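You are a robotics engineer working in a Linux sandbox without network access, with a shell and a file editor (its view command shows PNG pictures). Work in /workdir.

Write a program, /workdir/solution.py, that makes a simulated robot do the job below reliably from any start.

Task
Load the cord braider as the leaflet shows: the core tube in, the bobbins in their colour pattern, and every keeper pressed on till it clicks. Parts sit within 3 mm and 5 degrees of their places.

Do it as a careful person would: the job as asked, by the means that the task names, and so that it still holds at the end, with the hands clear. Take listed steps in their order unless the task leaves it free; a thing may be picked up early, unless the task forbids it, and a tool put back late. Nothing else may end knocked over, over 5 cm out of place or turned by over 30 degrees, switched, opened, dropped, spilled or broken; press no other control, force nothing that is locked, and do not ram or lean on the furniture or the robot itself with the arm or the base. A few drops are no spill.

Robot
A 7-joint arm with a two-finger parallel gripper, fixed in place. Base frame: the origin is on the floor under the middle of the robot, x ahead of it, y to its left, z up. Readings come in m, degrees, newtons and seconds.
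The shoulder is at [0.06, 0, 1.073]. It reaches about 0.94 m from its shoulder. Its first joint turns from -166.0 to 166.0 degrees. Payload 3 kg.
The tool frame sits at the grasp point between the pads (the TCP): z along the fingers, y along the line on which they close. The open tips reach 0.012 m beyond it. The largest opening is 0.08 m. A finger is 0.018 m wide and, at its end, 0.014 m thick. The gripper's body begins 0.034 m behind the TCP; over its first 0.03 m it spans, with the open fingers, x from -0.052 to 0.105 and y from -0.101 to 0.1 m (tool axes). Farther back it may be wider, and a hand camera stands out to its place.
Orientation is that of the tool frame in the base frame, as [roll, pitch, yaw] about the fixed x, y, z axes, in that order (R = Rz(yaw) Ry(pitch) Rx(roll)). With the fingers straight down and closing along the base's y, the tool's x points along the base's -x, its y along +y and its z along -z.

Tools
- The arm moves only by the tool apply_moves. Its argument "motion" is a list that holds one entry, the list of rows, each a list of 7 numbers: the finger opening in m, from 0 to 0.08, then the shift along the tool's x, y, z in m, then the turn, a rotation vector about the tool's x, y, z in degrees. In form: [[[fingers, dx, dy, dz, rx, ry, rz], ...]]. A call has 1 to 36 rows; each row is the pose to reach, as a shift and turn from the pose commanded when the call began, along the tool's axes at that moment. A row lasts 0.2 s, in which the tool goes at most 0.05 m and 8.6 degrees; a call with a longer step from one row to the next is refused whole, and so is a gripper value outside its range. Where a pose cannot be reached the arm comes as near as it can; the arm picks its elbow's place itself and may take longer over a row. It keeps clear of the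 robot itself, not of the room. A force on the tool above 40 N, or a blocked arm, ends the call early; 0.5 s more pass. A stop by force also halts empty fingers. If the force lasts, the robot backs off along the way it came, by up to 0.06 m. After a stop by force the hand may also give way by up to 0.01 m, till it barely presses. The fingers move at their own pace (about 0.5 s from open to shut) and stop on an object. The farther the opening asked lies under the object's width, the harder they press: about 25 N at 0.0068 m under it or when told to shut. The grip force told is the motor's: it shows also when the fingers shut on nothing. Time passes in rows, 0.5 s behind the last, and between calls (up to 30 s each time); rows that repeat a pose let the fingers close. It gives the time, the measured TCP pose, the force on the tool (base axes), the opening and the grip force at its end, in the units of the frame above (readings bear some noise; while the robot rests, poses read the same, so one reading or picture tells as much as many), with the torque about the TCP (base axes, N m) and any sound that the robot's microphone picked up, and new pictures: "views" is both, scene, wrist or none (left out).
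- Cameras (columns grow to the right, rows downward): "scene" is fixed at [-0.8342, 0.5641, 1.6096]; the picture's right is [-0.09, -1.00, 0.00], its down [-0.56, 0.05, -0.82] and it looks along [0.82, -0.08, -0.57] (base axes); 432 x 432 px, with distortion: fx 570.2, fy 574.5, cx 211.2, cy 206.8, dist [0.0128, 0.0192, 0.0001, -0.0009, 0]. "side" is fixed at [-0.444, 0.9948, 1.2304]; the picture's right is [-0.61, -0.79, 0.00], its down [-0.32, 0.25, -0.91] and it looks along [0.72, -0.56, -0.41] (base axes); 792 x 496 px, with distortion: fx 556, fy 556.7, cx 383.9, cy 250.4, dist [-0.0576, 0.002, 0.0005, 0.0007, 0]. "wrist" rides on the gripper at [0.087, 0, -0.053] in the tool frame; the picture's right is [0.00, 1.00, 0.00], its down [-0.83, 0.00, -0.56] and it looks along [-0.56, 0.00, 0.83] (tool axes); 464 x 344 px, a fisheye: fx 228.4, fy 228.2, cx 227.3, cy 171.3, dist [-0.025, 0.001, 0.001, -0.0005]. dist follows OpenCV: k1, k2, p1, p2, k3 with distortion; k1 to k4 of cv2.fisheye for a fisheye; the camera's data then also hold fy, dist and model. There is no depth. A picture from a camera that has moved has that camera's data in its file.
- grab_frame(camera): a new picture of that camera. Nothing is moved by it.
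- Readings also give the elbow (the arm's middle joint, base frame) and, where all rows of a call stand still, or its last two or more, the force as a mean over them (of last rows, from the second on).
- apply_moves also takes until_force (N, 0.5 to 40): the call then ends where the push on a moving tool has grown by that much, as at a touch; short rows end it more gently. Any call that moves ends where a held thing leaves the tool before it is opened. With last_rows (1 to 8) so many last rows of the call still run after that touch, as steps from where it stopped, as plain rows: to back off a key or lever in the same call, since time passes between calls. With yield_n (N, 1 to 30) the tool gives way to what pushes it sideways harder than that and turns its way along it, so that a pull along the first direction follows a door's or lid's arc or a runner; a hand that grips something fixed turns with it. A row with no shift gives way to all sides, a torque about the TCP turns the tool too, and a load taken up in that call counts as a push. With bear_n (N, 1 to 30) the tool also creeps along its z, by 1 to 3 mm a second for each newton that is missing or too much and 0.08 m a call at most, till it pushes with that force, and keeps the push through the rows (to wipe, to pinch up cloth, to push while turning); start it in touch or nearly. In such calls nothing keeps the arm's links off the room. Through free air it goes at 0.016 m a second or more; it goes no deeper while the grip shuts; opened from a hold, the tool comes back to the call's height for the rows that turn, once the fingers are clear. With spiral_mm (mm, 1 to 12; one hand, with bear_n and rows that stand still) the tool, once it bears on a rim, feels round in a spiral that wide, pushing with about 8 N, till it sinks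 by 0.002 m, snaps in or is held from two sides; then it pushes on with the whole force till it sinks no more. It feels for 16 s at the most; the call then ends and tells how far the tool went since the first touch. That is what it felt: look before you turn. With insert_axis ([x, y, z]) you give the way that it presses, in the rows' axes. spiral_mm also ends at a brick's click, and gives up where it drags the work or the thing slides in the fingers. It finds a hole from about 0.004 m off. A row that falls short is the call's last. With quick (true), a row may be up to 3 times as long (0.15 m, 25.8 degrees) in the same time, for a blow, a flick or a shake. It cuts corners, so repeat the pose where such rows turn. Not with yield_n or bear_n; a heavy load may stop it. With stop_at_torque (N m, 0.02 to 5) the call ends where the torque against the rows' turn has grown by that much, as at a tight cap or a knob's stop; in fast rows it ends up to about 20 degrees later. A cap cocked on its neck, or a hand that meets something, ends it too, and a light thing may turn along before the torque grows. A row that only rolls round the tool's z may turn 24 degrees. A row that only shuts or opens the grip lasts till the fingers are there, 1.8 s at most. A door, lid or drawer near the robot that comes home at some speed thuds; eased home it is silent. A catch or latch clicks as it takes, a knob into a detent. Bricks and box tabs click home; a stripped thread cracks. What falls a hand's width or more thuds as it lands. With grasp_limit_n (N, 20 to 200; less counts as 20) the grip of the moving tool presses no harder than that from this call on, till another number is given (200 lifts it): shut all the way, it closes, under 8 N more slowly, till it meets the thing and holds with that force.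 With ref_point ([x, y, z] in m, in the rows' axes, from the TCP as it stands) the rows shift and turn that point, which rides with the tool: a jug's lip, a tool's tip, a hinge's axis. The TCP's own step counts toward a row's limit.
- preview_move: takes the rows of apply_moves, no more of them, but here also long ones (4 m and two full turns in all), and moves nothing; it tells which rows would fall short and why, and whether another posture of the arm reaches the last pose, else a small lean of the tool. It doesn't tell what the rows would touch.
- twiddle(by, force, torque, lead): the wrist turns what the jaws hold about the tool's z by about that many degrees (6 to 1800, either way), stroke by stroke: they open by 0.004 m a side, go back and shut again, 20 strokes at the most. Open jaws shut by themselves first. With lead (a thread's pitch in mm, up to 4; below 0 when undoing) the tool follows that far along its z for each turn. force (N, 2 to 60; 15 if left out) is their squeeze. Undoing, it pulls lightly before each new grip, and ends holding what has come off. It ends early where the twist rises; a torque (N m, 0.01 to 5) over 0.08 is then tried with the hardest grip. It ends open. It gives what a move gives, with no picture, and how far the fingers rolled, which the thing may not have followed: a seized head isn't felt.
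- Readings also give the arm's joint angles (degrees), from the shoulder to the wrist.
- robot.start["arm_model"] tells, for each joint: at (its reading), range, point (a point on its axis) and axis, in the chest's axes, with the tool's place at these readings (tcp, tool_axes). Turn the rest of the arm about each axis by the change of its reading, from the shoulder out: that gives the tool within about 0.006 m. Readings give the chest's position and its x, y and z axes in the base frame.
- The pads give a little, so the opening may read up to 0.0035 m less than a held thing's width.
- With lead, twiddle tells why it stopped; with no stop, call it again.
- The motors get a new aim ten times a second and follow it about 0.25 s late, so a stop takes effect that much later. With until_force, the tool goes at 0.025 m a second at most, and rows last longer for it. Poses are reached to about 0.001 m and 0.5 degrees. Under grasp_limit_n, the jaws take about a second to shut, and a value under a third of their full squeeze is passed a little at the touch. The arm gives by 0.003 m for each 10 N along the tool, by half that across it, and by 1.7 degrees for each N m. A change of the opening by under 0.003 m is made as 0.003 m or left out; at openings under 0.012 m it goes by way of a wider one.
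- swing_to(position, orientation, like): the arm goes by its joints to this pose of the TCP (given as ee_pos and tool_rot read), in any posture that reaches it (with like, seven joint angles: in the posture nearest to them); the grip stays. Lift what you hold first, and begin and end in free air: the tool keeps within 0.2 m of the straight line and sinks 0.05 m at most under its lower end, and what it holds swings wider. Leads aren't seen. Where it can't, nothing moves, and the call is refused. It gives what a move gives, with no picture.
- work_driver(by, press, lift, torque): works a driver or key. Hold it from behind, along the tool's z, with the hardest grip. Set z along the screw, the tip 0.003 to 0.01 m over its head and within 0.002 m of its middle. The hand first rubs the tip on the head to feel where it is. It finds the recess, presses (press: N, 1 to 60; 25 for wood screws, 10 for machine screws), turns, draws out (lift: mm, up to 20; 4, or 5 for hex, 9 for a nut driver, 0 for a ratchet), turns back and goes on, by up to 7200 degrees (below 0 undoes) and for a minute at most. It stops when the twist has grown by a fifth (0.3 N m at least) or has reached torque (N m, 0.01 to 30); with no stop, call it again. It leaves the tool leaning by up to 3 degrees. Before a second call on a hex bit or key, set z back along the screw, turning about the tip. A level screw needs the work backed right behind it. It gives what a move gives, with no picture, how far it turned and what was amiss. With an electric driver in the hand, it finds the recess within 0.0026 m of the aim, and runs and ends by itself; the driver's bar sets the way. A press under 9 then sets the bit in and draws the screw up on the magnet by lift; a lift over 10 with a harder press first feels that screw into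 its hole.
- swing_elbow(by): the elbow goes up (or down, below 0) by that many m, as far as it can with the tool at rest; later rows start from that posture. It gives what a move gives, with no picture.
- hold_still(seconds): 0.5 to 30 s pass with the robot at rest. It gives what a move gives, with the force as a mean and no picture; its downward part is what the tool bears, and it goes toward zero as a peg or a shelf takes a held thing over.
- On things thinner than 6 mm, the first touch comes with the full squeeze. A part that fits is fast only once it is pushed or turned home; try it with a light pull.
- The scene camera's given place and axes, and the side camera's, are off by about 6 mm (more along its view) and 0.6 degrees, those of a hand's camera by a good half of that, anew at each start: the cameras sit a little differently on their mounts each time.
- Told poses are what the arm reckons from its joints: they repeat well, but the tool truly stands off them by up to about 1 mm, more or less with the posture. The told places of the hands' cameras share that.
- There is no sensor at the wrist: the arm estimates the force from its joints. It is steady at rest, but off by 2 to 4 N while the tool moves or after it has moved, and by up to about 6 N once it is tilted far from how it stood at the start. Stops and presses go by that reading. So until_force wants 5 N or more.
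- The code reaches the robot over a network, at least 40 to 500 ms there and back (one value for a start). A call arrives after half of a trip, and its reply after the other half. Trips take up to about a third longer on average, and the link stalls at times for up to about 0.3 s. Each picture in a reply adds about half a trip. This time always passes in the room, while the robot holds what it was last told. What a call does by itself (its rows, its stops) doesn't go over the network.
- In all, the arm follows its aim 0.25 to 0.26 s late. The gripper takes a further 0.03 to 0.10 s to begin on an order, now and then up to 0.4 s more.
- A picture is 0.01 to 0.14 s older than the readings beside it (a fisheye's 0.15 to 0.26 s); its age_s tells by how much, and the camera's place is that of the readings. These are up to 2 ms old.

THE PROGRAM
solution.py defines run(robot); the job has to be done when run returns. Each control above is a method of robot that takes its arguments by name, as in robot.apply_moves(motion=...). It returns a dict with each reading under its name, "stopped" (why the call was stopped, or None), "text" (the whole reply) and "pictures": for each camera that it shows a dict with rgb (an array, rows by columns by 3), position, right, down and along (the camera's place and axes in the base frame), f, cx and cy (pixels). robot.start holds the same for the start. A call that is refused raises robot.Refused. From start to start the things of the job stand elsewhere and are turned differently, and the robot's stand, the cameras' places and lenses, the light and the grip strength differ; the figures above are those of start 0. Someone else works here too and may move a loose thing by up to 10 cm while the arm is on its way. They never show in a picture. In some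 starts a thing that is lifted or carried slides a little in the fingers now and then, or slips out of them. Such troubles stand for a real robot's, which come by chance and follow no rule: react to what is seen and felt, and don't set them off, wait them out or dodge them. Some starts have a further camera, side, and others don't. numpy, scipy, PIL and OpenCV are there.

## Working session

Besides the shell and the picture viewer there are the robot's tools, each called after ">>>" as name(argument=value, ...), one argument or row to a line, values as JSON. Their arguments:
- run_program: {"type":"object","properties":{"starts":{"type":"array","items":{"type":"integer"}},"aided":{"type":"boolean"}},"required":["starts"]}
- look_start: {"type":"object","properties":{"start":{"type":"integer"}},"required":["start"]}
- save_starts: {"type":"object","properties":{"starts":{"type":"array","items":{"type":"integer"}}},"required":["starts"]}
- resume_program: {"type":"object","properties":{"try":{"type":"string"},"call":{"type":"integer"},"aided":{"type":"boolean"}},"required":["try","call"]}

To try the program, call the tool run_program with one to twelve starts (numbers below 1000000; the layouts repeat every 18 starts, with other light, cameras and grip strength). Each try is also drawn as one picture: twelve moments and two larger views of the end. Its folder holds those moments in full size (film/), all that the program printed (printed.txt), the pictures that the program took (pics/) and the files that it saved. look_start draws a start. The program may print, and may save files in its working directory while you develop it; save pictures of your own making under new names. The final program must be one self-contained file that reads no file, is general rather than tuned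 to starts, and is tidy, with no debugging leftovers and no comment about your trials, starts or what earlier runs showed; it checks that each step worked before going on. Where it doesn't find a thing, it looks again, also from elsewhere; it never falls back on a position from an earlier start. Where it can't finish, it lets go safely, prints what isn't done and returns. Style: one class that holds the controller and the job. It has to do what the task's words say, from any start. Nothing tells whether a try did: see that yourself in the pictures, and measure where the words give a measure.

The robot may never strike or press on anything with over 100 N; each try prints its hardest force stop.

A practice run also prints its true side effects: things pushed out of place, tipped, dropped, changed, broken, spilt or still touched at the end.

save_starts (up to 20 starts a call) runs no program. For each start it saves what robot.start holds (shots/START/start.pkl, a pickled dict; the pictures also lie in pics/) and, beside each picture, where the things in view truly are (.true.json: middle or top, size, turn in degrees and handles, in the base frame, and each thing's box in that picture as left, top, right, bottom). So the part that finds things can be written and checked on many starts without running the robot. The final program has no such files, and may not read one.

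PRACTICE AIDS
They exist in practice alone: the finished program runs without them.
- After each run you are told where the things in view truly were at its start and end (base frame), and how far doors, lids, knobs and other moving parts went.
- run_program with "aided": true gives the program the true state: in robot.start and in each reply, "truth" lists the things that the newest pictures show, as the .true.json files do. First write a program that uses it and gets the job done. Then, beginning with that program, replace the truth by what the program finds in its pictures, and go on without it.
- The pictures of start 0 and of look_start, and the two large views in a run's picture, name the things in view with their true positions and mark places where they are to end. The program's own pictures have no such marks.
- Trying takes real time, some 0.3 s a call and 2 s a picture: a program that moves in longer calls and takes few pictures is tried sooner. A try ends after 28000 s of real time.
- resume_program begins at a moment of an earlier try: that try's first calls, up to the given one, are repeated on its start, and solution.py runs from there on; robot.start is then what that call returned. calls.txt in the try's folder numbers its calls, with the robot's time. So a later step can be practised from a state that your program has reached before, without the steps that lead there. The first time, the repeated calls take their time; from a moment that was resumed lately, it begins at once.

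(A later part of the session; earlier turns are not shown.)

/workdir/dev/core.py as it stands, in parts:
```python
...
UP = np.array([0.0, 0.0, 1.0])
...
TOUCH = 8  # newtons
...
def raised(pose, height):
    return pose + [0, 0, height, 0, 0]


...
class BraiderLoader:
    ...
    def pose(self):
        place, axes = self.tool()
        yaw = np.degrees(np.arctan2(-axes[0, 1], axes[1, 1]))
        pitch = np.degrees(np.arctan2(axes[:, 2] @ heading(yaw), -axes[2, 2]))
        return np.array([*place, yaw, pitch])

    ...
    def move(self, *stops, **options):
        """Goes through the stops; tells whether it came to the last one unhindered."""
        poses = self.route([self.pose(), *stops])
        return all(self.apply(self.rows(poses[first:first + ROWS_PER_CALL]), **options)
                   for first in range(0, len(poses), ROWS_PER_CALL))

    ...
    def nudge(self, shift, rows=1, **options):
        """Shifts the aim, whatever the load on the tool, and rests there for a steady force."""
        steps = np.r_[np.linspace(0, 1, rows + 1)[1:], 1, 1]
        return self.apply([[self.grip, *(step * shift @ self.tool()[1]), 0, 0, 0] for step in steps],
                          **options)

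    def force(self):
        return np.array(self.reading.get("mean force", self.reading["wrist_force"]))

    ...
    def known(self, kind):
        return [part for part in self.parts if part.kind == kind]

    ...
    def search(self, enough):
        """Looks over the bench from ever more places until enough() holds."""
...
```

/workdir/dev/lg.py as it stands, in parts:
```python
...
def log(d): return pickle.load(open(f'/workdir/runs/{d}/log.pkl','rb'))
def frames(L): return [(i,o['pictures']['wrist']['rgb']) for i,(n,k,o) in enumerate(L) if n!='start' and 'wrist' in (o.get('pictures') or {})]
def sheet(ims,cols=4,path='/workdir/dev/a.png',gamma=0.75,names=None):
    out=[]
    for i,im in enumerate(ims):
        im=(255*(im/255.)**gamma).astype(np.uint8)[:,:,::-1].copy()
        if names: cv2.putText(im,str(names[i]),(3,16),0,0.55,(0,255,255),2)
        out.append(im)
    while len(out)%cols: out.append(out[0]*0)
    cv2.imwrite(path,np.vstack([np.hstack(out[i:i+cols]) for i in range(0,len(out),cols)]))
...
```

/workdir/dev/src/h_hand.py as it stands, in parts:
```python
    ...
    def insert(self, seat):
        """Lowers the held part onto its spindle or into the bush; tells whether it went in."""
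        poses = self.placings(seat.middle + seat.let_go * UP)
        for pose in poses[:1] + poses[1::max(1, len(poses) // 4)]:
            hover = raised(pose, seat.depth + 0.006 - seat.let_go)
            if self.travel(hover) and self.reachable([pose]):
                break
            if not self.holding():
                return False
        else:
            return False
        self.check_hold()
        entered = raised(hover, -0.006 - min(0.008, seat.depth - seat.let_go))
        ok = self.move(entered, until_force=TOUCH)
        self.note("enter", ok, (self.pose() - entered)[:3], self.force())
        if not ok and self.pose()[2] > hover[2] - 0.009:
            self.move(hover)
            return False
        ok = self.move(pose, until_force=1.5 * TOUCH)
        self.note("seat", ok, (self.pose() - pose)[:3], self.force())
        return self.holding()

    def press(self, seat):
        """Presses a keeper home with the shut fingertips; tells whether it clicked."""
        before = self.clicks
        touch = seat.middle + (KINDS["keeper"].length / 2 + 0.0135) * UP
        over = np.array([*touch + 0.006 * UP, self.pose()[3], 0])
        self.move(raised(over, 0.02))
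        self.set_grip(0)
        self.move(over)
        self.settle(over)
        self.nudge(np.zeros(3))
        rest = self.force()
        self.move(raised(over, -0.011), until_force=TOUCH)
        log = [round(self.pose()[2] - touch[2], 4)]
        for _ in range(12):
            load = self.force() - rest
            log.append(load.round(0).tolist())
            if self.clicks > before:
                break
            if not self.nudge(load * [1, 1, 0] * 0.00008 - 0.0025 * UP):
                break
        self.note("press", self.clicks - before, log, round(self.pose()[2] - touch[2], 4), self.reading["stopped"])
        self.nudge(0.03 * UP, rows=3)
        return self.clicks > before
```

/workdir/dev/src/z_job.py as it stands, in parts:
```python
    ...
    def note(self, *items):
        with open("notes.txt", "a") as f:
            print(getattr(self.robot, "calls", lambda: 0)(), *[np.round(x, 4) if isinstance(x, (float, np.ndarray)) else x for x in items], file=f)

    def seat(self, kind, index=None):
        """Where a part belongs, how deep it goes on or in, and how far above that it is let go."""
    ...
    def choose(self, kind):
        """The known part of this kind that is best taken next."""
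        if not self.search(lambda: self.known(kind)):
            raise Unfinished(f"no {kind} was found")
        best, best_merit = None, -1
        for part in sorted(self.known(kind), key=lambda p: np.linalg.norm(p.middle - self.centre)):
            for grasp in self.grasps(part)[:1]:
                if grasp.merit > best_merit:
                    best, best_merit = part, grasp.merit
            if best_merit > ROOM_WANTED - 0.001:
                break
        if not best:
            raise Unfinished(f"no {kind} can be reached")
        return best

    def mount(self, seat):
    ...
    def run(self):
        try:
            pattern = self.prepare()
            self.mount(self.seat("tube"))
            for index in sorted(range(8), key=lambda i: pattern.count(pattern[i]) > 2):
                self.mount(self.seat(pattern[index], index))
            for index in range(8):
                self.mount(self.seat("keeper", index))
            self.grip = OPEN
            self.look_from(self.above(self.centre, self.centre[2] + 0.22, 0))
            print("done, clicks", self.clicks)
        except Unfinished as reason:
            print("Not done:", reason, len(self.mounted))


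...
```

```bash
cd /workdir; cat dev/wrap.py dev/build.sh dev/lg.py; cat runs/012_start2/notes.txt; ls runs/012_start2; cat runs/012_start2/printed.txt
```

```text
# ---- development logging ----
import pickle as _pickle, traceback as _tb, time as _time
_run = run


class _Log:
    def __init__(s, robot):
        s.r = robot; s.Refused = robot.Refused; s.start = robot.start; s.log = [('start', {}, dict(robot.start))]

    def calls(s):
        return len(s.log)

    def __getattr__(s, name):
        def call(**kw):
            try:
                o = getattr(s.r, name)(**kw)
            except s.Refused as e:
                s.log.append((name, kw, {'refused': str(e)})); raise
            s.log.append((name, kw, dict(o)))
            return o
        return call


def run(robot):
    np.set_printoptions(suppress=True, linewidth=200)
    w = _Log(robot)
    try:
        _run(w)
    except Exception:
        print(_tb.format_exc())
    finally:
        print('cpu', round(_time.process_time(), 1), 'calls', len(w.log))
        _pickle.dump(w.log, open('log.pkl', 'wb'))
#!/bin/sh
cd /workdir
cat dev/src/*.py > dev/core.py
if [ "$1" = final ]; then cp dev/core.py solution.py; else cat dev/core.py dev/wrap.py > solution.py; fi
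python3 -m py_compile solution.py && wc -l dev/core.py
import sys; sys.path.insert(0,'/workdir/dev')
import pickle, glob, numpy as np, cv2
np.set_printoptions(suppress=True, linewidth=200)
def log(d): return pickle.load(open(f'/workdir/runs/{d}/log.pkl','rb'))
def frames(L): return [(i,o['pictures']['wrist']['rgb']) for i,(n,k,o) in enumerate(L) if n!='start' and 'wrist' in (o.get('pictures') or {})]
def sheet(ims,cols=4,path='/workdir/dev/a.png',gamma=0.75,names=None):
    out=[]
    for i,im in enumerate(ims):
        im=(255*(im/255.)**gamma).astype(np.uint8)[:,:,::-1].copy()
        if names: cv2.putText(im,str(names[i]),(3,16),0,0.55,(0,255,255),2)
        out.append(im)
    while len(out)%cols: out.append(out[0]*0)
    cv2.imwrite(path,np.vstack([np.hstack(out[i:i+cols]) for i in range(0,len(out),cols)]))
class Done(Exception): pass
class Replay:
    class Refused(Exception): pass
    def __init__(s,L,stop=None): s.L=L; s.i=1; s.start=L[0][2]; s.stop=stop or len(L)
    def __getattr__(s,name):
        def call(**kw):
            if s.i>=s.stop: raise Done()
            n,k,o=s.L[s.i]
            if n!=name: raise Done(f'diverged at {s.i}: {n} vs {name}')
            s.i+=1
            if 'refused' in o: raise s.Refused(o['refused'])
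            return o
        return call
def job(d):
    from core import BraiderLoader
    j=BraiderLoader(type('R',(),{'start':d['start']})); vars(j).update(d['job']); return j
KN={'red bobbin':'red','gold bobbin':'gold','white bobbin':'white','brass core tube':'tube','bobbin keeper':'keeper'}
35 pattern ['red', 'red', 'gold', 'red', 'red', 'gold', 'red', 'white'] (np.float32(0.8275828), np.float64(0.36000000000000004), array([-0.072,  0.063]))
65 parts {'tube': [8], 'holder': [8], 'red': [11, 7, 9, 3, 7], 'gold': [11, 9], 'white': [8], 'keeper': [11, 12, 12, 4, 7, 4, 4, 5]}
70 over tube [0.5674 0.3345 0.775 ] [53.3476  0.    ] room 0.034 0.034 moved [-0.0007  0.0002] confirmed True 0.6167
80 hold tube [-0.0014 -0.0003  0.0004] [-0.0053 -0.      0.    ] 0.8158 0.6333
81 enter True [-0.0003 -0.0004  0.0003] [ 1.5 -0.1 -0.1]
82 seat True [-0.0003 -0.0002 -0.0002] [ 1.5 -0.2 -0.8]
92 over gold [0.244  0.7469 0.766 ] [91.1774  0.    ] room 0.0253 0.0254 moved [ 0.0001 -0.0004] confirmed True 1.0
104 hold gold [-0.0002 -0.0002 -0.0006] [-0.0129 -0.      0.    ] 0.7895 0.6333
105 enter True [ 0.0008  0.0006 -0.0005] [ 0.6 -1.8  0.4]
106 seat True [ 0.0001 -0.0004  0.    ] [ 0.8 -0.3  0.4]
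114 over gold [0.1617 0.789  0.766 ] [192.6662  -5.    ] room 0.05 0.05 moved [ 0.     -0.0007] confirmed True 1.0
126 hold gold [-0.0009  0.0001 -0.    ] [-0.0253 -0.     -0.0019] 0.8158 0.6333
127 enter True [ 0.0004 -0.0004  0.0008] [ 2.3  0.2 -0.6]
128 seat True [-0.0002 -0.0011 -0.0002] [0.6 0.3 1.4]
138 over white [0.0827 0.4801 0.766 ] [12.3738  0.    ] room 0.0257 0.0258 moved [0.0007 0.0003] confirmed True 0.95
150 hold white [-0.0004  0.     -0.0004] [-0.0183  0.      0.0001] 0.7436 0.65
151 enter True [-0.0001  0.0005 -0.0007] [1.5 1.2 1.1]
152 seat True [-0.0001 -0.0002  0.0003] [ 0.5 -0.5  0.4]
162 over red [0.1091 0.6103 0.766 ] [125.395   0.   ] room 0.015 0.015 moved [-0.      0.0001] confirmed True 1.0
173 hold red [-0.0002 -0.0001 -0.0004] [-0.0081 -0.      0.    ] 0.7838 0.6167
174 enter True [ 0.0001 -0.0005 -0.0001] [ 1.8 -0.2  0.5]
175 seat True [-0.0002  0.0001  0.0001] [ 1.3 -0.1  0.4]
182 over red [0.3295 0.7013 0.766 ] [63.9717  0.    ] room 0.0251 0.025 moved [-0.0001 -0.    ] confirmed True 0.9833
193 hold red [-0.0003 -0.     -0.0004] [-0.024  -0.      0.0003] 0.775 0.6667
194 enter True [-0.0006  0.      0.0003] [3.  0.6 0.5]
195 seat True [ 0.     -0.0001  0.0005] [2.8 1.4 0.7]
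212 over red [-0.0597  0.7996  0.766 ] [228.5597 -10.    ] room 0.0481 0.0491 moved [ 0.0009 -0.0016] confirmed True 1.0
224 hold red [-0.0009  0.0001 -0.    ] [-0.0186 -0.     -0.0031] 0.8611 0.6
225 enter True [ 0.     -0.     -0.0005] [ 1.4 -0.1  0.8]
226 seat True [ 0.     -0.0001  0.0001] [1.  0.3 0.7]
236 over red [0.0361 0.8149 0.766 ] [231.674 -10.   ] room 0.05 0.05 moved [-0.0001 -0.0003] confirmed True 1.0
246 hold red [-0.0007 -0.     -0.0005] [-0.0349  0.     -0.0056] 0.8333 0.6
247 enter True [ 0.0003 -0.0004  0.0002] [ 1.2  0.5 -0.2]
248 seat True [0.0002 0.0002 0.    ] [ 0.5  0.8 -0.7]
calls.txt
film
film.png
log.pkl
notes.txt
pics
printed.txt
solution.py
Not done: no red was found 8
cpu 15.5 calls 373
```

```bash
cd /workdir; cat > dev/t8.py <<'E'
from lg import *
L=log('012_start2')
for i in list(range(196,212))+list(range(248,275)):
    n,k,o=L[i]
    if n=='apply_moves':
        print(i,n,len(k['motion'][0]),k['motion'][0][-1][0],round(o['t'],1),np.round(o['ee_pos'],3),o['opening'],o['finger_force'],o.get('heard'),o['stopped'])
    else: print(i,n)
F=[(i,im) for i,im in frames(L) if 170<i<300]
print([i for i,_ in F])
sheet([im for _,im in F[:16]],4,names=[i for i,_ in F[:16]])
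E
cd dev; python3 t8.py
```

```text
196 apply_moves 3 0.044 314.6 [0.266 0.57  0.91 ] 0.0439 0.0 None None
197 grab_frame
198 preview_move
199 apply_moves 13 0.08 319.4 [0.021 0.546 0.84 ] 0.0799 0.1 None None
200 apply_moves 2 0.08 320.6 [0.021 0.546 0.84 ] 0.0799 0.0 None None
201 apply_moves 2 0.08 321.9 [0.022 0.544 0.84 ] 0.0799 0.1 None None
202 apply_moves 2 0.08 323.2 [0.021 0.546 0.84 ] 0.0799 0.0 None None
203 preview_move
204 grab_frame
205 preview_move
206 apply_moves 21 0.08 329.8 [-0.06   0.801  0.841] 0.0799 0.1 None None
207 apply_moves 2 0.08 331.1 [-0.06   0.801  0.84 ] 0.0799 0.1 None None
208 apply_moves 2 0.08 332.3 [-0.061  0.802  0.84 ] 0.0799 0.0 None None
209 apply_moves 2 0.08 333.6 [-0.06   0.801  0.84 ] 0.0799 0.0 None None
210 preview_move
211 grab_frame
248 apply_moves 3 0.044 395.0 [0.191 0.432 0.84 ] 0.0437 0.0 None None
249 apply_moves 3 0.044 396.6 [0.19  0.432 0.91 ] 0.0437 0.1 None None
250 grab_frame
251 preview_move
252 preview_move
253 preview_move
254 preview_move
255 preview_move
256 preview_move
257 preview_move
258 preview_move
259 preview_move
260 apply_moves 30 0.044 407.9 [0.478 0.252 1.004] 0.0437 0.0 None None
261 apply_moves 2 0.044 409.1 [0.479 0.253 1.004] 0.0437 0.0 None None
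262 apply_moves 2 0.044 410.4 [0.478 0.253 1.003] 0.0437 0.0 None None
263 grab_frame
264 preview_move
265 apply_moves 29 0.044 418.2 [0.351 0.593 1.004] 0.0437 0.1 None None
266 apply_moves 2 0.044 419.5 [0.351 0.592 1.003] 0.0437 0.0 None None
267 apply_moves 2 0.044 420.7 [0.351 0.592 1.003] 0.0437 0.1 None None
268 apply_moves 2 0.044 422.0 [0.351 0.594 1.003] 0.0437 0.1 None None
269 grab_frame
270 preview_move
271 apply_moves 17 0.044 427.5 [0.117 0.696 1.004] 0.0437 0.0 None None
272 apply_moves 2 0.044 428.7 [0.117 0.698 1.002] 0.0437 0.0 None None
273 apply_moves 2 0.044 430.0 [0.117 0.697 1.004] 0.0437 0.1 None None
274 apply_moves 2 0.044 431.3 [0.117 0.698 1.003] 0.0437 0.0 None None
[172, 177, 181, 192, 197, 204, 211, 223, 228, 235, 245, 250, 263, 269, 275, 281, 287, 293, 297]
```

View /workdir/dev/a.png

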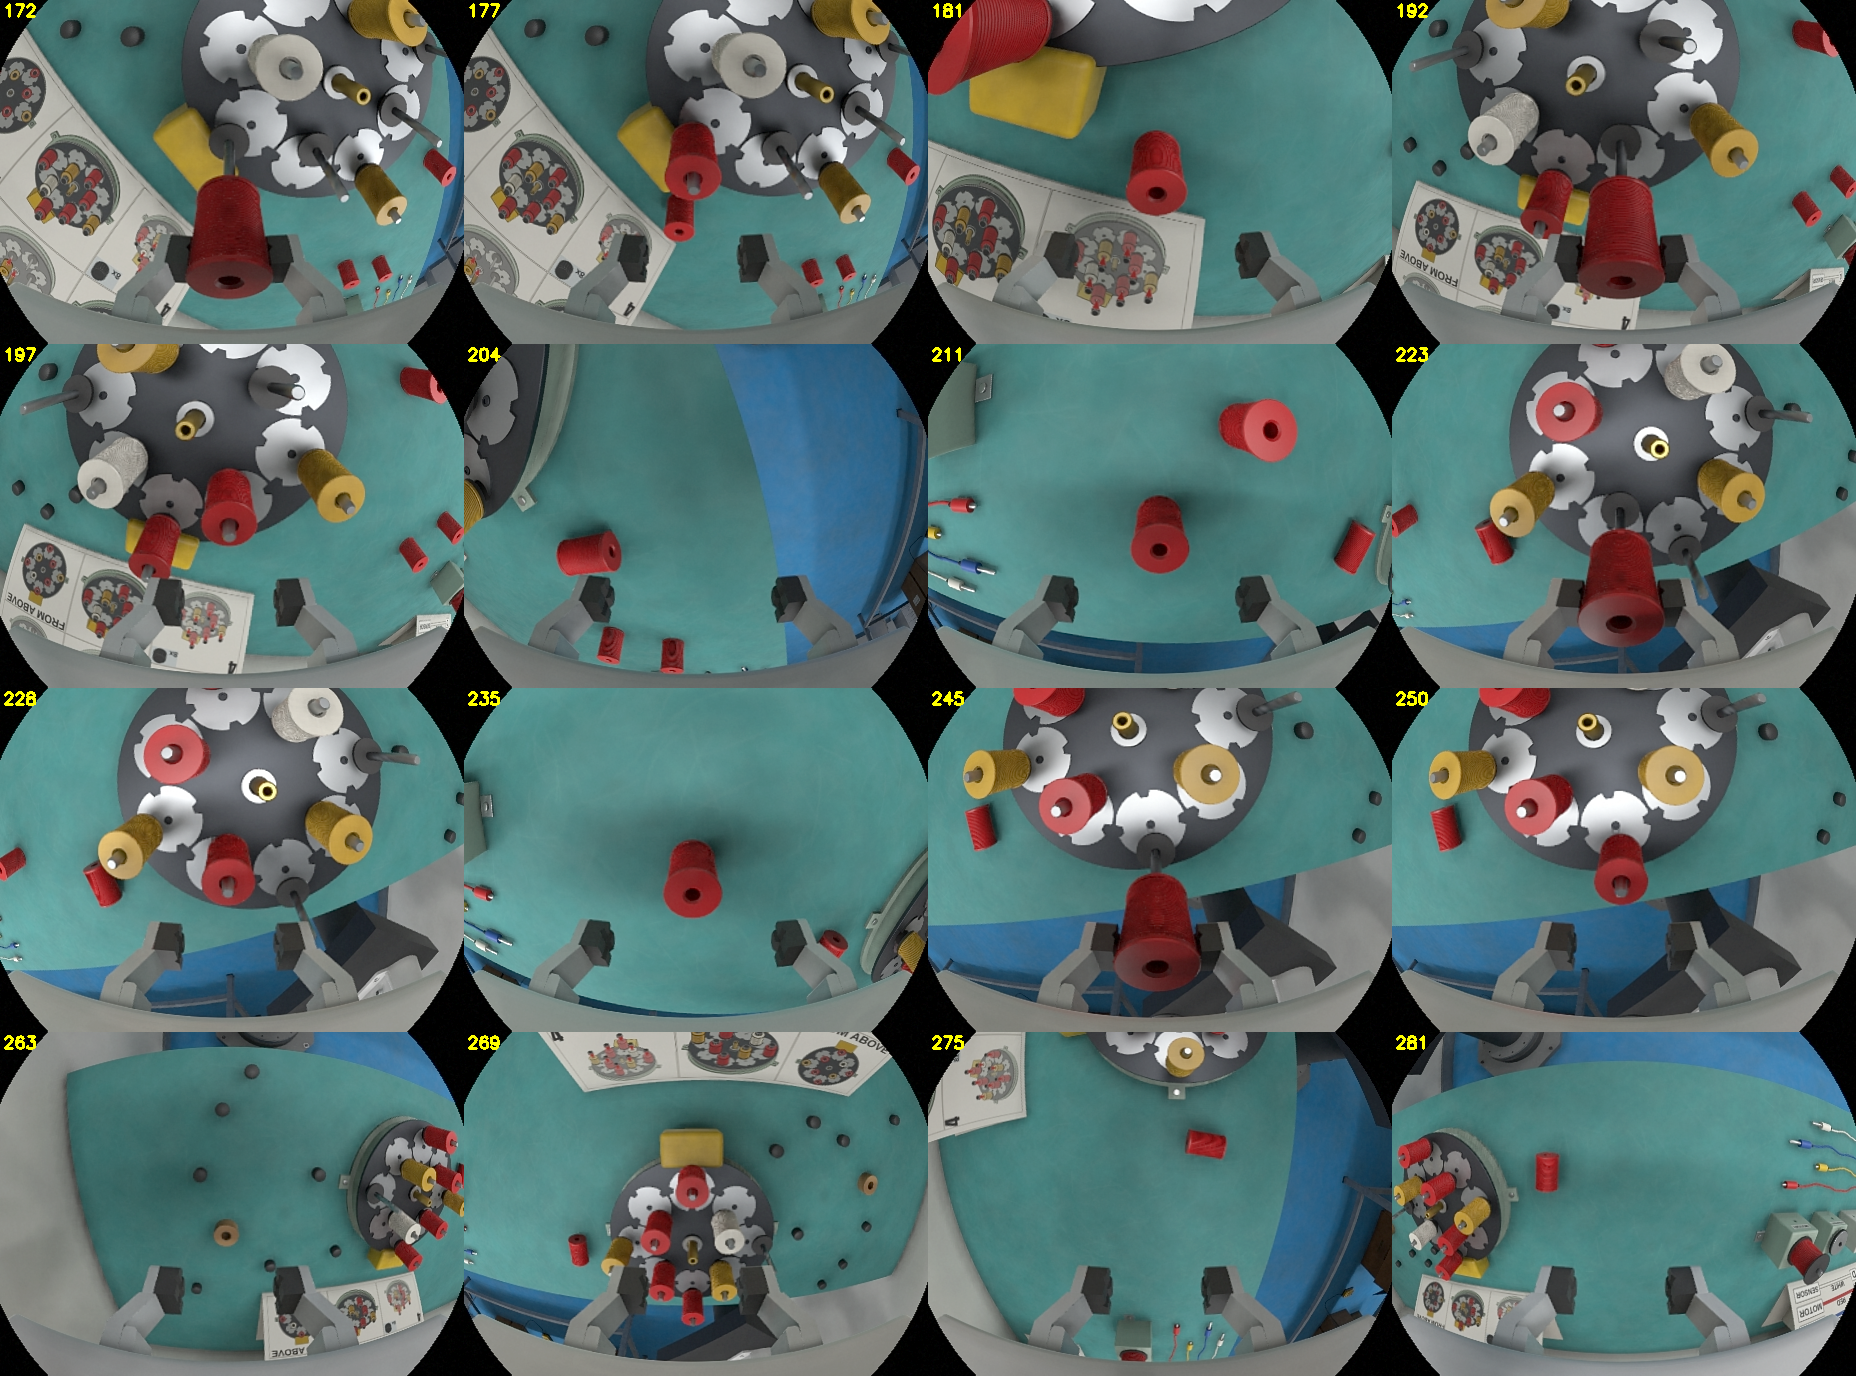

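```bash
cd /workdir; ls runs/012_start2/film runs/012_start2/pics | head -40; sed -n 192,208p runs/012_start2/calls.txt; cat > dev/t8.py <<'E'
from lg import *
L=log('012_start2')
print(L[199][2]['text'])
print(np.round(L[199][1]['motion'][0],3))
print([k for k in L[199][2]])
F=dict(frames(L))
sheet([cv2.resize(F[i],None,fx=2,fy=2,interpolation=cv2.INTER_CUBIC) for i in (161,197,204,211) if i in F],2)
print(list(F))
E
cd dev; python3 t8.py
```

```text
runs/012_start2/film:
00_0s.png
01_23s.png
02_52s.png
03_86s.png
04_118s.png
05_153s.png
06_191s.png
07_241s.png
08_298s.png
09_390s.png
10_484s.png
11_587s.png

runs/012_start2/pics:
000_scene.json
000_scene.png
000_side.json
000_side.png
000_wrist.json
000_wrist.png
002_wrist.json
002_wrist.png
005_wrist.json
005_wrist.png
007_wrist.json
007_wrist.png
010_wrist.json
010_wrist.png
012_wrist.json
012_wrist.png
015_wrist.json
015_wrist.png
017_wrist.json
017_wrist.png
019_wrist.json
019_wrist.png
022_wrist.json
022_wrist.png
025_wrist.json
192 306.2 s grab_frame
193 308.1 s apply_moves
194 311.4 s apply_moves
195 313.1 s apply_moves
196 314.6 s apply_moves
197 314.9 s grab_frame
198 315.7 s preview_move
199 319.4 s apply_moves
200 320.6 s apply_moves
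201 321.9 s apply_moves
202 323.2 s apply_moves
203 323.6 s preview_move
204 323.9 s grab_frame
205 324.6 s preview_move
206 329.8 s apply_moves
207 331.1 s apply_moves
208 332.3 s apply_moves
t: 319.4
ee_pos: [0.021, 0.5457, 0.84]
tool_rot: [179.7, 0.1, -65.9]
wrist_force: [1.3, 0.9, -0.2]
torque: [-0.04, 0.18, -0.04]
opening: 0.0799
finger_force: 0.1
joint angles: [65.6, 24.6, 27.3, 127.3, -20.3, 32.3, -6.0]
elbow: [0.1081, 0.196, 1.3301]
joints allow a turn about the tool's z of: [150.0, -230.0]
chest position: [0.0, -0.0, 1.073]
chest axes: [[1.0, 0.0, 0.0], [0.0, 1.0, 0.0], [0.0, 0.0, 1.0]]
[[  0.08    0.      0.      0.     -0.     -0.     -0.   ]
 [  0.08    0.      0.      0.     -0.     -0.     -0.   ]
 [  0.08    0.012   0.035  -0.     -0.     -0.     -6.954]
 [  0.08    0.027   0.068  -0.     -0.     -0.    -13.908]
 [  0.08    0.043   0.1    -0.     -0.     -0.    -20.863]
 [  0.08    0.061   0.131  -0.     -0.     -0.    -27.817]
 [  0.08    0.081   0.16   -0.     -0.     -0.    -34.771]
 [  0.08    0.102   0.187  -0.     -0.     -0.    -41.725]
 [  0.08    0.124   0.213  -0.     -0.     -0.    -48.68 ]
 [  0.08    0.124   0.213  -0.     -0.     -0.    -48.68 ]
 [  0.08    0.124   0.213   0.035  -0.     -0.    -48.68 ]
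 [  0.08    0.124   0.213   0.07   -0.     -0.    -48.68 ]
 [  0.08    0.124   0.213   0.07   -0.     -0.    -48.68 ]]
['stopped', 'text', 't', 'ee_pos', 'tool_rot', 'wrist_force', 'torque', 'opening', 'finger_force', 'joint angles', 'elbow', "joints allow a turn about the tool's z of", 'chest position', 'chest axes', 'truth', 'pictures']
[2, 4, 6, 8, 10, 12, 14, 16, 18, 20, 22, 24, 29, 34, 40, 46, 52, 58, 64, 69, 79, 84, 91, 103, 108, 113, 125, 130, 137, 149, 154, 161, 172, 177, 181, 192, 197, 204, 211, 223, 228, 235, 245, 250, 263, 269, 275, 281, 287, 293, 297, 300, 306, 310, 316, 322, 327, 341, 347, 353, 357, 361, 366, 372]
```

View /workdir/runs/012_start2/film.png

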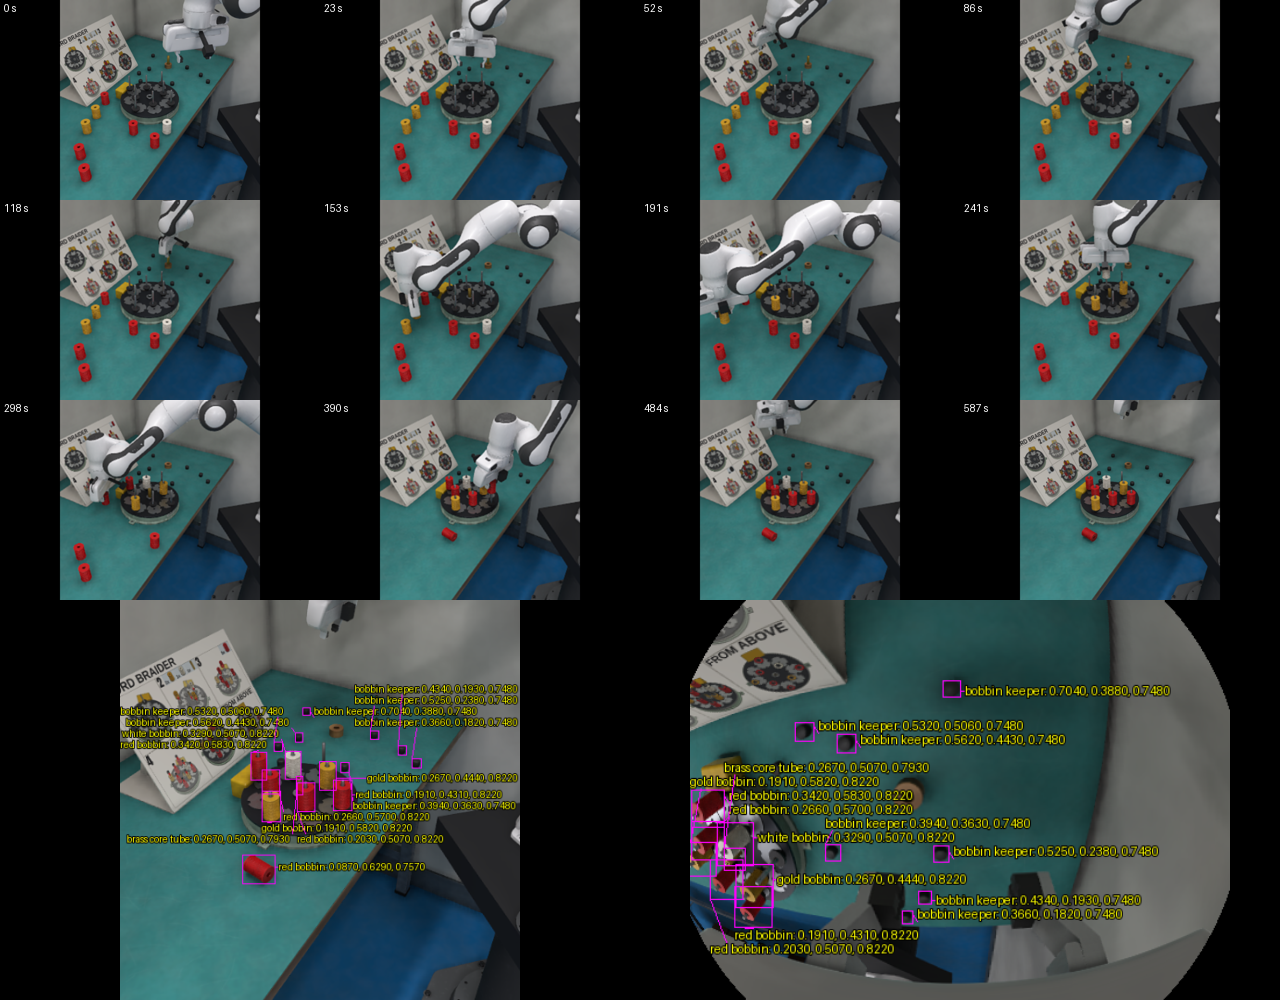

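```bash
cd /workdir; cat > dev/t8.py <<'E'
from lg import *
L=log('012_start2')
for i in (192,197,198,199,200,204,211,223,245,275):
    T=L[i][2].get('truth')
    if not T: print(i,None); continue
    if i==192: print(type(T), str(T)[:700])
    for t in (T if isinstance(T,list) else T.get('things',[])):
        m=t.get('middle') or t.get('top')
        if 'red' in t.get('name',t.get('what','')) and m[0]<0.12 and m[1]<0.7: print(i,{k:v for k,v in t.items() if k!='box'})
E
cd dev; python3 t8.py
```

```text
<class 'list'> [{'name': 'red bobbin', 'centre': [0.266, 0.569, 0.892], 'size': [0.036, 0.036, 0.052], 'yaw': 106.0, 'tilt': 0, 'foot_top_z': [0.866, 0.919]}, {'name': 'gold bobbin', 'centre': [0.267, 0.444, 0.822], 'size': [0.036, 0.036, 0.052], 'yaw': -137.0, 'tilt': 0, 'foot_top_z': [0.796, 0.848]}, {'name': 'red bobbin', 'centre': [0.036, 0.815, 0.766], 'size': [0.036, 0.036, 0.052], 'yaw': -136.0, 'tilt': 0, 'foot_top_z': [0.74, 0.792]}, {'name': 'white bobbin', 'centre': [0.329, 0.507, 0.822], 'size': [0.036, 0.036, 0.052], 'yaw': 73.0, 'tilt': 0, 'foot_top_z': [0.796, 0.848]}, {'name': 'red bobbin', 'centre': [0.022, 0.544, 0.766], 'size': [0.036, 0.036, 0.052], 'yaw': 28.0, 'tilt': 0, 'foot_top_z':Traceback (most recent call last):
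  File "/workdir/dev/t8.py", line 9, in <module>
    if 'red' in t.get('name',t.get('what','')) and m[0]<0.12 and m[1]<0.7: print(i,{k:v for k,v in t.items() if k!='box'})
                                                   ~^^^
TypeError: 'NoneType' object is not subscriptable
```

```bash
cd /workdir; cat > dev/t8.py <<'E'
from lg import *
L=log('012_start2')
for i in (192,197,199,200,204,211,223,245,275):
    T=L[i][2].get('truth')
    for t in T:
        m=t.get('centre')
        if 'red' in t['name'] and m[0]<0.12 and m[1]<0.7: print(i,{k:v for k,v in t.items() if 'box' not in k})
E
cd dev; python3 t8.py
```

```text
192 {'name': 'red bobbin', 'centre': [0.022, 0.544, 0.766], 'size': [0.036, 0.036, 0.052], 'yaw': 28.0, 'tilt': 0, 'foot_top_z': [0.74, 0.792]}
197 {'name': 'red bobbin', 'centre': [0.022, 0.544, 0.766], 'size': [0.036, 0.036, 0.052], 'yaw': 28.0, 'tilt': 0, 'foot_top_z': [0.74, 0.792]}
199 {'name': 'red bobbin', 'centre': [0.053, 0.596, 0.767], 'size': [0.036, 0.036, 0.052], 'yaw': 24.0, 'tilt': 4, 'foot_top_z': [0.74, 0.795]}
200 {'name': 'red bobbin', 'centre': [0.087, 0.629, 0.757], 'size': [0.036, 0.036, 0.052], 'yaw': -53.0, 'tilt': 90, 'foot_top_z': [0.733, 0.78]}
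204 {'name': 'red bobbin', 'centre': [0.087, 0.629, 0.757], 'size': [0.036, 0.036, 0.052], 'yaw': -53.0, 'tilt': 90, 'foot_top_z': [0.733, 0.78]}
211 {'name': 'red bobbin', 'centre': [0.087, 0.629, 0.757], 'size': [0.036, 0.036, 0.052], 'yaw': -53.0, 'tilt': 90, 'foot_top_z': [0.733, 0.78]}
223 {'name': 'red bobbin', 'centre': [0.087, 0.629, 0.757], 'size': [0.036, 0.036, 0.052], 'yaw': -53.0, 'tilt': 90, 'foot_top_z': [0.733, 0.78]}
245 {'name': 'red bobbin', 'centre': [0.087, 0.629, 0.757], 'size': [0.036, 0.036, 0.052], 'yaw': -53.0, 'tilt': 90, 'foot_top_z': [0.733, 0.78]}
275 {'name': 'red bobbin', 'centre': [0.087, 0.629, 0.757], 'size': [0.036, 0.036, 0.052], 'yaw': -53.0, 'tilt': 90, 'foot_top_z': [0.733, 0.78]}
```

```bash
cd /workdir; cat > dev/t8.py <<'E'
from lg import *
L=log('012_start7')
seen={}
for i,(n,k,o) in enumerate(L):
    if i>275:
        for t in o.get('truth') or []:
            if 'keeper' in t['name'] and 0.85<t['centre'][2]<0.865:
                key=tuple(np.round(t['centre'][:2],2))
                v=(t['centre'],t['tilt'],t['foot_top_z'])
                if seen.get(key)!=v: print(i,v); seen[key]=v
        if o.get('heard'): print('   heard',i,o['heard'],n,{a:b for a,b in k.items() if a!='motion'},o['ee_pos'],o['wrist_force'],o.get('mean force'))
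for i in list(range(288,294))+list(range(330,336))+list(range(506,512)):
    n,k,o=L[i]
    if n=='apply_moves': print(i,np.round(k['motion'][0],4)[:,[0,3]].tolist(),o['t'],o['ee_pos'],o['wrist_force'],o.get('mean force'),o['opening'],(o['stopped'] or '')[:50])
E
cd dev; python3 t8.py
```

```text
322 ([0.477, -0.307, 0.861], 0, [0.853, 0.87])
323 ([0.476, -0.307, 0.861], 1, [0.852, 0.869])
324 ([0.477, -0.307, 0.86], 0, [0.851, 0.868])
   heard 333 snap apply_moves {'until_force': 8} [0.4763, -0.3079, 0.8805] [-2.2, 0.5, 3.8] None
   heard 359 snap apply_moves {'until_force': 8} [0.4635, -0.2313, 0.8805] [-0.8, -0.4, 2.7] None
377 ([0.477, -0.155, 0.861], 0, [0.852, 0.869])
378 ([0.477, -0.155, 0.861], 1, [0.852, 0.869])
379 ([0.477, -0.155, 0.86], 0, [0.851, 0.868])
388 ([0.477, -0.156, 0.86], 0, [0.851, 0.868])
390 ([0.477, -0.156, 0.859], 0, [0.851, 0.868])
391 ([0.477, -0.156, 0.858], 0, [0.85, 0.867])
   heard 391 snap apply_moves {} [0.4779, -0.1545, 0.8791] [-6.3, 0.9, 21.5] [-5.78, 1.47, 21.84]
410 ([0.401, -0.168, 0.861], 1, [0.852, 0.869])
411 ([0.401, -0.168, 0.861], 1, [0.852, 0.87])
412 ([0.401, -0.168, 0.86], 0, [0.851, 0.868])
   heard 420 snap apply_moves {'until_force': 8} [0.4014, -0.1682, 0.8805] [-2.5, -0.7, 0.8] None
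439 ([0.326, -0.155, 0.863], 0, [0.854, 0.871])
440 ([0.326, -0.155, 0.861], 1, [0.852, 0.869])
441 ([0.325, -0.155, 0.86], 0, [0.851, 0.868])
450 ([0.325, -0.156, 0.858], 0, [0.85, 0.867])
   heard 450 snap apply_moves {'until_force': 8} [0.3254, -0.1549, 0.8798] [-1.4, -2.8, -0.1] None
471 ([0.338, -0.231, 0.861], 0, [0.853, 0.87])
473 ([0.338, -0.231, 0.86], 0, [0.851, 0.868])
481 ([0.338, -0.232, 0.86], 0, [0.851, 0.868])
484 ([0.338, -0.232, 0.859], 0, [0.851, 0.868])
485 ([0.338, -0.231, 0.858], 0, [0.85, 0.867])
   heard 485 snap apply_moves {} [0.3379, -0.2304, 0.8793] [-7.1, 7.1, 30.5] [-7.44, 7.27, 30.76]
501 ([0.325, -0.307, 0.861], 0, [0.853, 0.87])
502 ([0.325, -0.307, 0.862], 0, [0.853, 0.87])
503 ([0.326, -0.307, 0.86], 0, [0.851, 0.868])
509 ([0.325, -0.307, 0.858], 0, [0.85, 0.867])
   heard 509 snap apply_moves {'until_force': 8} [0.3246, -0.3059, 0.8798] [-1.3, 2.1, 0.4] None
530 ([0.401, -0.294, 0.863], 0, [0.854, 0.871])
531 ([0.401, -0.294, 0.862], 0, [0.854, 0.871])
532 ([0.401, -0.295, 0.86], 0, [0.851, 0.868])
540 ([0.401, -0.295, 0.859], 0, [0.851, 0.868])
541 ([0.401, -0.294, 0.858], 0, [0.85, 0.867])
   heard 541 snap apply_moves {} [0.4004, -0.2929, 0.8792] [-7.0, 4.0, 27.5] [-6.88, 4.97, 26.93]
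288 [[0.0, 0.0001], [0.0, 0.0001]] 359.7 [0.4769, -0.3058, 0.8817] [-1.4, -0.4, 1.9] None 0.0203 
291 [[0.0, 0.014], [0.0, 0.014]] 361.3 [0.4769, -0.3065, 0.8733] [-1.2, -0.8, 1.8] None 0.0203 stopped in row 2: the force on the tool changed by
292 [[0.0, -0.0084], [0.0, -0.0084]] 362.3 [0.4762, -0.3063, 0.881] [-1.6, 1.5, -0.7] None 0.0203 
330 [[0.0, -0.0], [0.0, -0.0]] 409.4 [0.4762, -0.3064, 0.8861] [-2.0, -0.3, 0.9] None 0.0 
331 [[0.0, -0.0002], [0.0, -0.0002]] 410.4 [0.4762, -0.3065, 0.8861] [-2.0, -0.3, 0.8] None 0.0 
332 [[0.0, 0.0], [0.0, 0.0], [0.0, 0.0]] 411.6 [0.4762, -0.3065, 0.8861] [-2.1, -0.3, 0.8] [-2.08, -0.33, 0.8] 0.0 
333 [[0.0, 0.0108], [0.0, 0.0108]] 412.8 [0.4763, -0.3079, 0.8805] [-2.2, 0.5, 3.8] None 0.0 stopped in row 2: the force on the tool changed by
334 [[0.0, -0.01], [0.0, -0.02], [0.0, -0.03], [0.0, -0.03], [0.0, -0.03]] 414.4 [0.4761, -0.3079, 0.9097] [-1.5, 1.1, 0.9] [-1.5, 0.87, 0.97] 0.0 
506 [[0.0, 0.0], [0.0, 0.0], [0.0, 0.0]] 626.2 [0.3238, -0.3063, 0.9068] [-0.8, -0.7, -0.5] [-0.84, -0.76, -0.23] 0.0 
507 [[0.0, 0.0205], [0.0, 0.0205]] 627.2 [0.3243, -0.3057, 0.8864] [-0.9, 0.9, 0.8] None 0.0 
508 [[0.0, 0.0], [0.0, 0.0], [0.0, 0.0]] 628.4 [0.3243, -0.3057, 0.8865] [-0.9, 0.7, 0.6] [-0.86, 0.81, 0.71] 0.0 
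509 [[0.0, 0.0112], [0.0, 0.0112]] 629.5 [0.3246, -0.3059, 0.8798] [-1.3, 2.1, 0.4] None 0.0 stopped in row 2: the force on the tool passed its
510 [[0.0, -0.01], [0.0, -0.02], [0.0, -0.03], [0.0, -0.03], [0.0, -0.03]] 631.1 [0.3242, -0.3059, 0.9095] [-1.7, -0.1, 0.6] [-1.76, 0.12, 0.67] 0.0 
```

```bash
cd /workdir; python3 - <<'E'
import re
p='dev/src/h_hand.py'; s=open(p).read()
a=s.index('        self.move(raised(over, -0.011), until_force=TOUCH)'); b=s.index('        self.note("press"')
s=s[:a]+'''        self.nudge(-0.009 * UP, rows=8)
        log = []
        for _ in range(12):
            load = self.force() - rest
            clicked = self.clicks > before
            log.append((load.round(0).tolist(), round(self.pose()[2] - touch[2], 4), clicked))
            if not self.nudge(load * [1, 1, 0] * 0.00008 - 0.002 * UP, rows=2) or clicked:
                break
'''+s[b:]
s=s.replace('''        ok = self.move(entered, until_force=TOUCH)
        self.note("enter", ok, (self.pose() - entered)[:3], self.force())
        if not ok and self.pose()[2] > hover[2] - 0.009:''','''        self.nudge(np.zeros(3))
        rest = self.force()
        ok = self.nudge(-0.012 * UP, rows=8)
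        self.note("enter", ok, (self.pose() - raised(hover, -0.012))[:3], self.force() - rest)
        if not ok or self.pose()[2] > hover[2] - 0.009:''')
s=s.replace('''        entered = raised(hover, -0.006 - min(0.008, seat.depth - seat.let_go))
''','')
open(p,'w').write(s)
p='dev/src/z_job.py'; s=open(p).read()
s=s.replace('''        if not self.search(lambda: self.known(kind)):
            raise''','''        if not self.known(kind):
            raise''')
s=s.replace('''                self.mount(self.seat(pattern[index], index))
''','''                try:
                    self.mount(self.seat(pattern[index], index))
                except Unfinished as reason:
                    print(reason)
''')
open(p,'w').write(s)
E
dev/build.sh
```

```text
1174 dev/core.py
```

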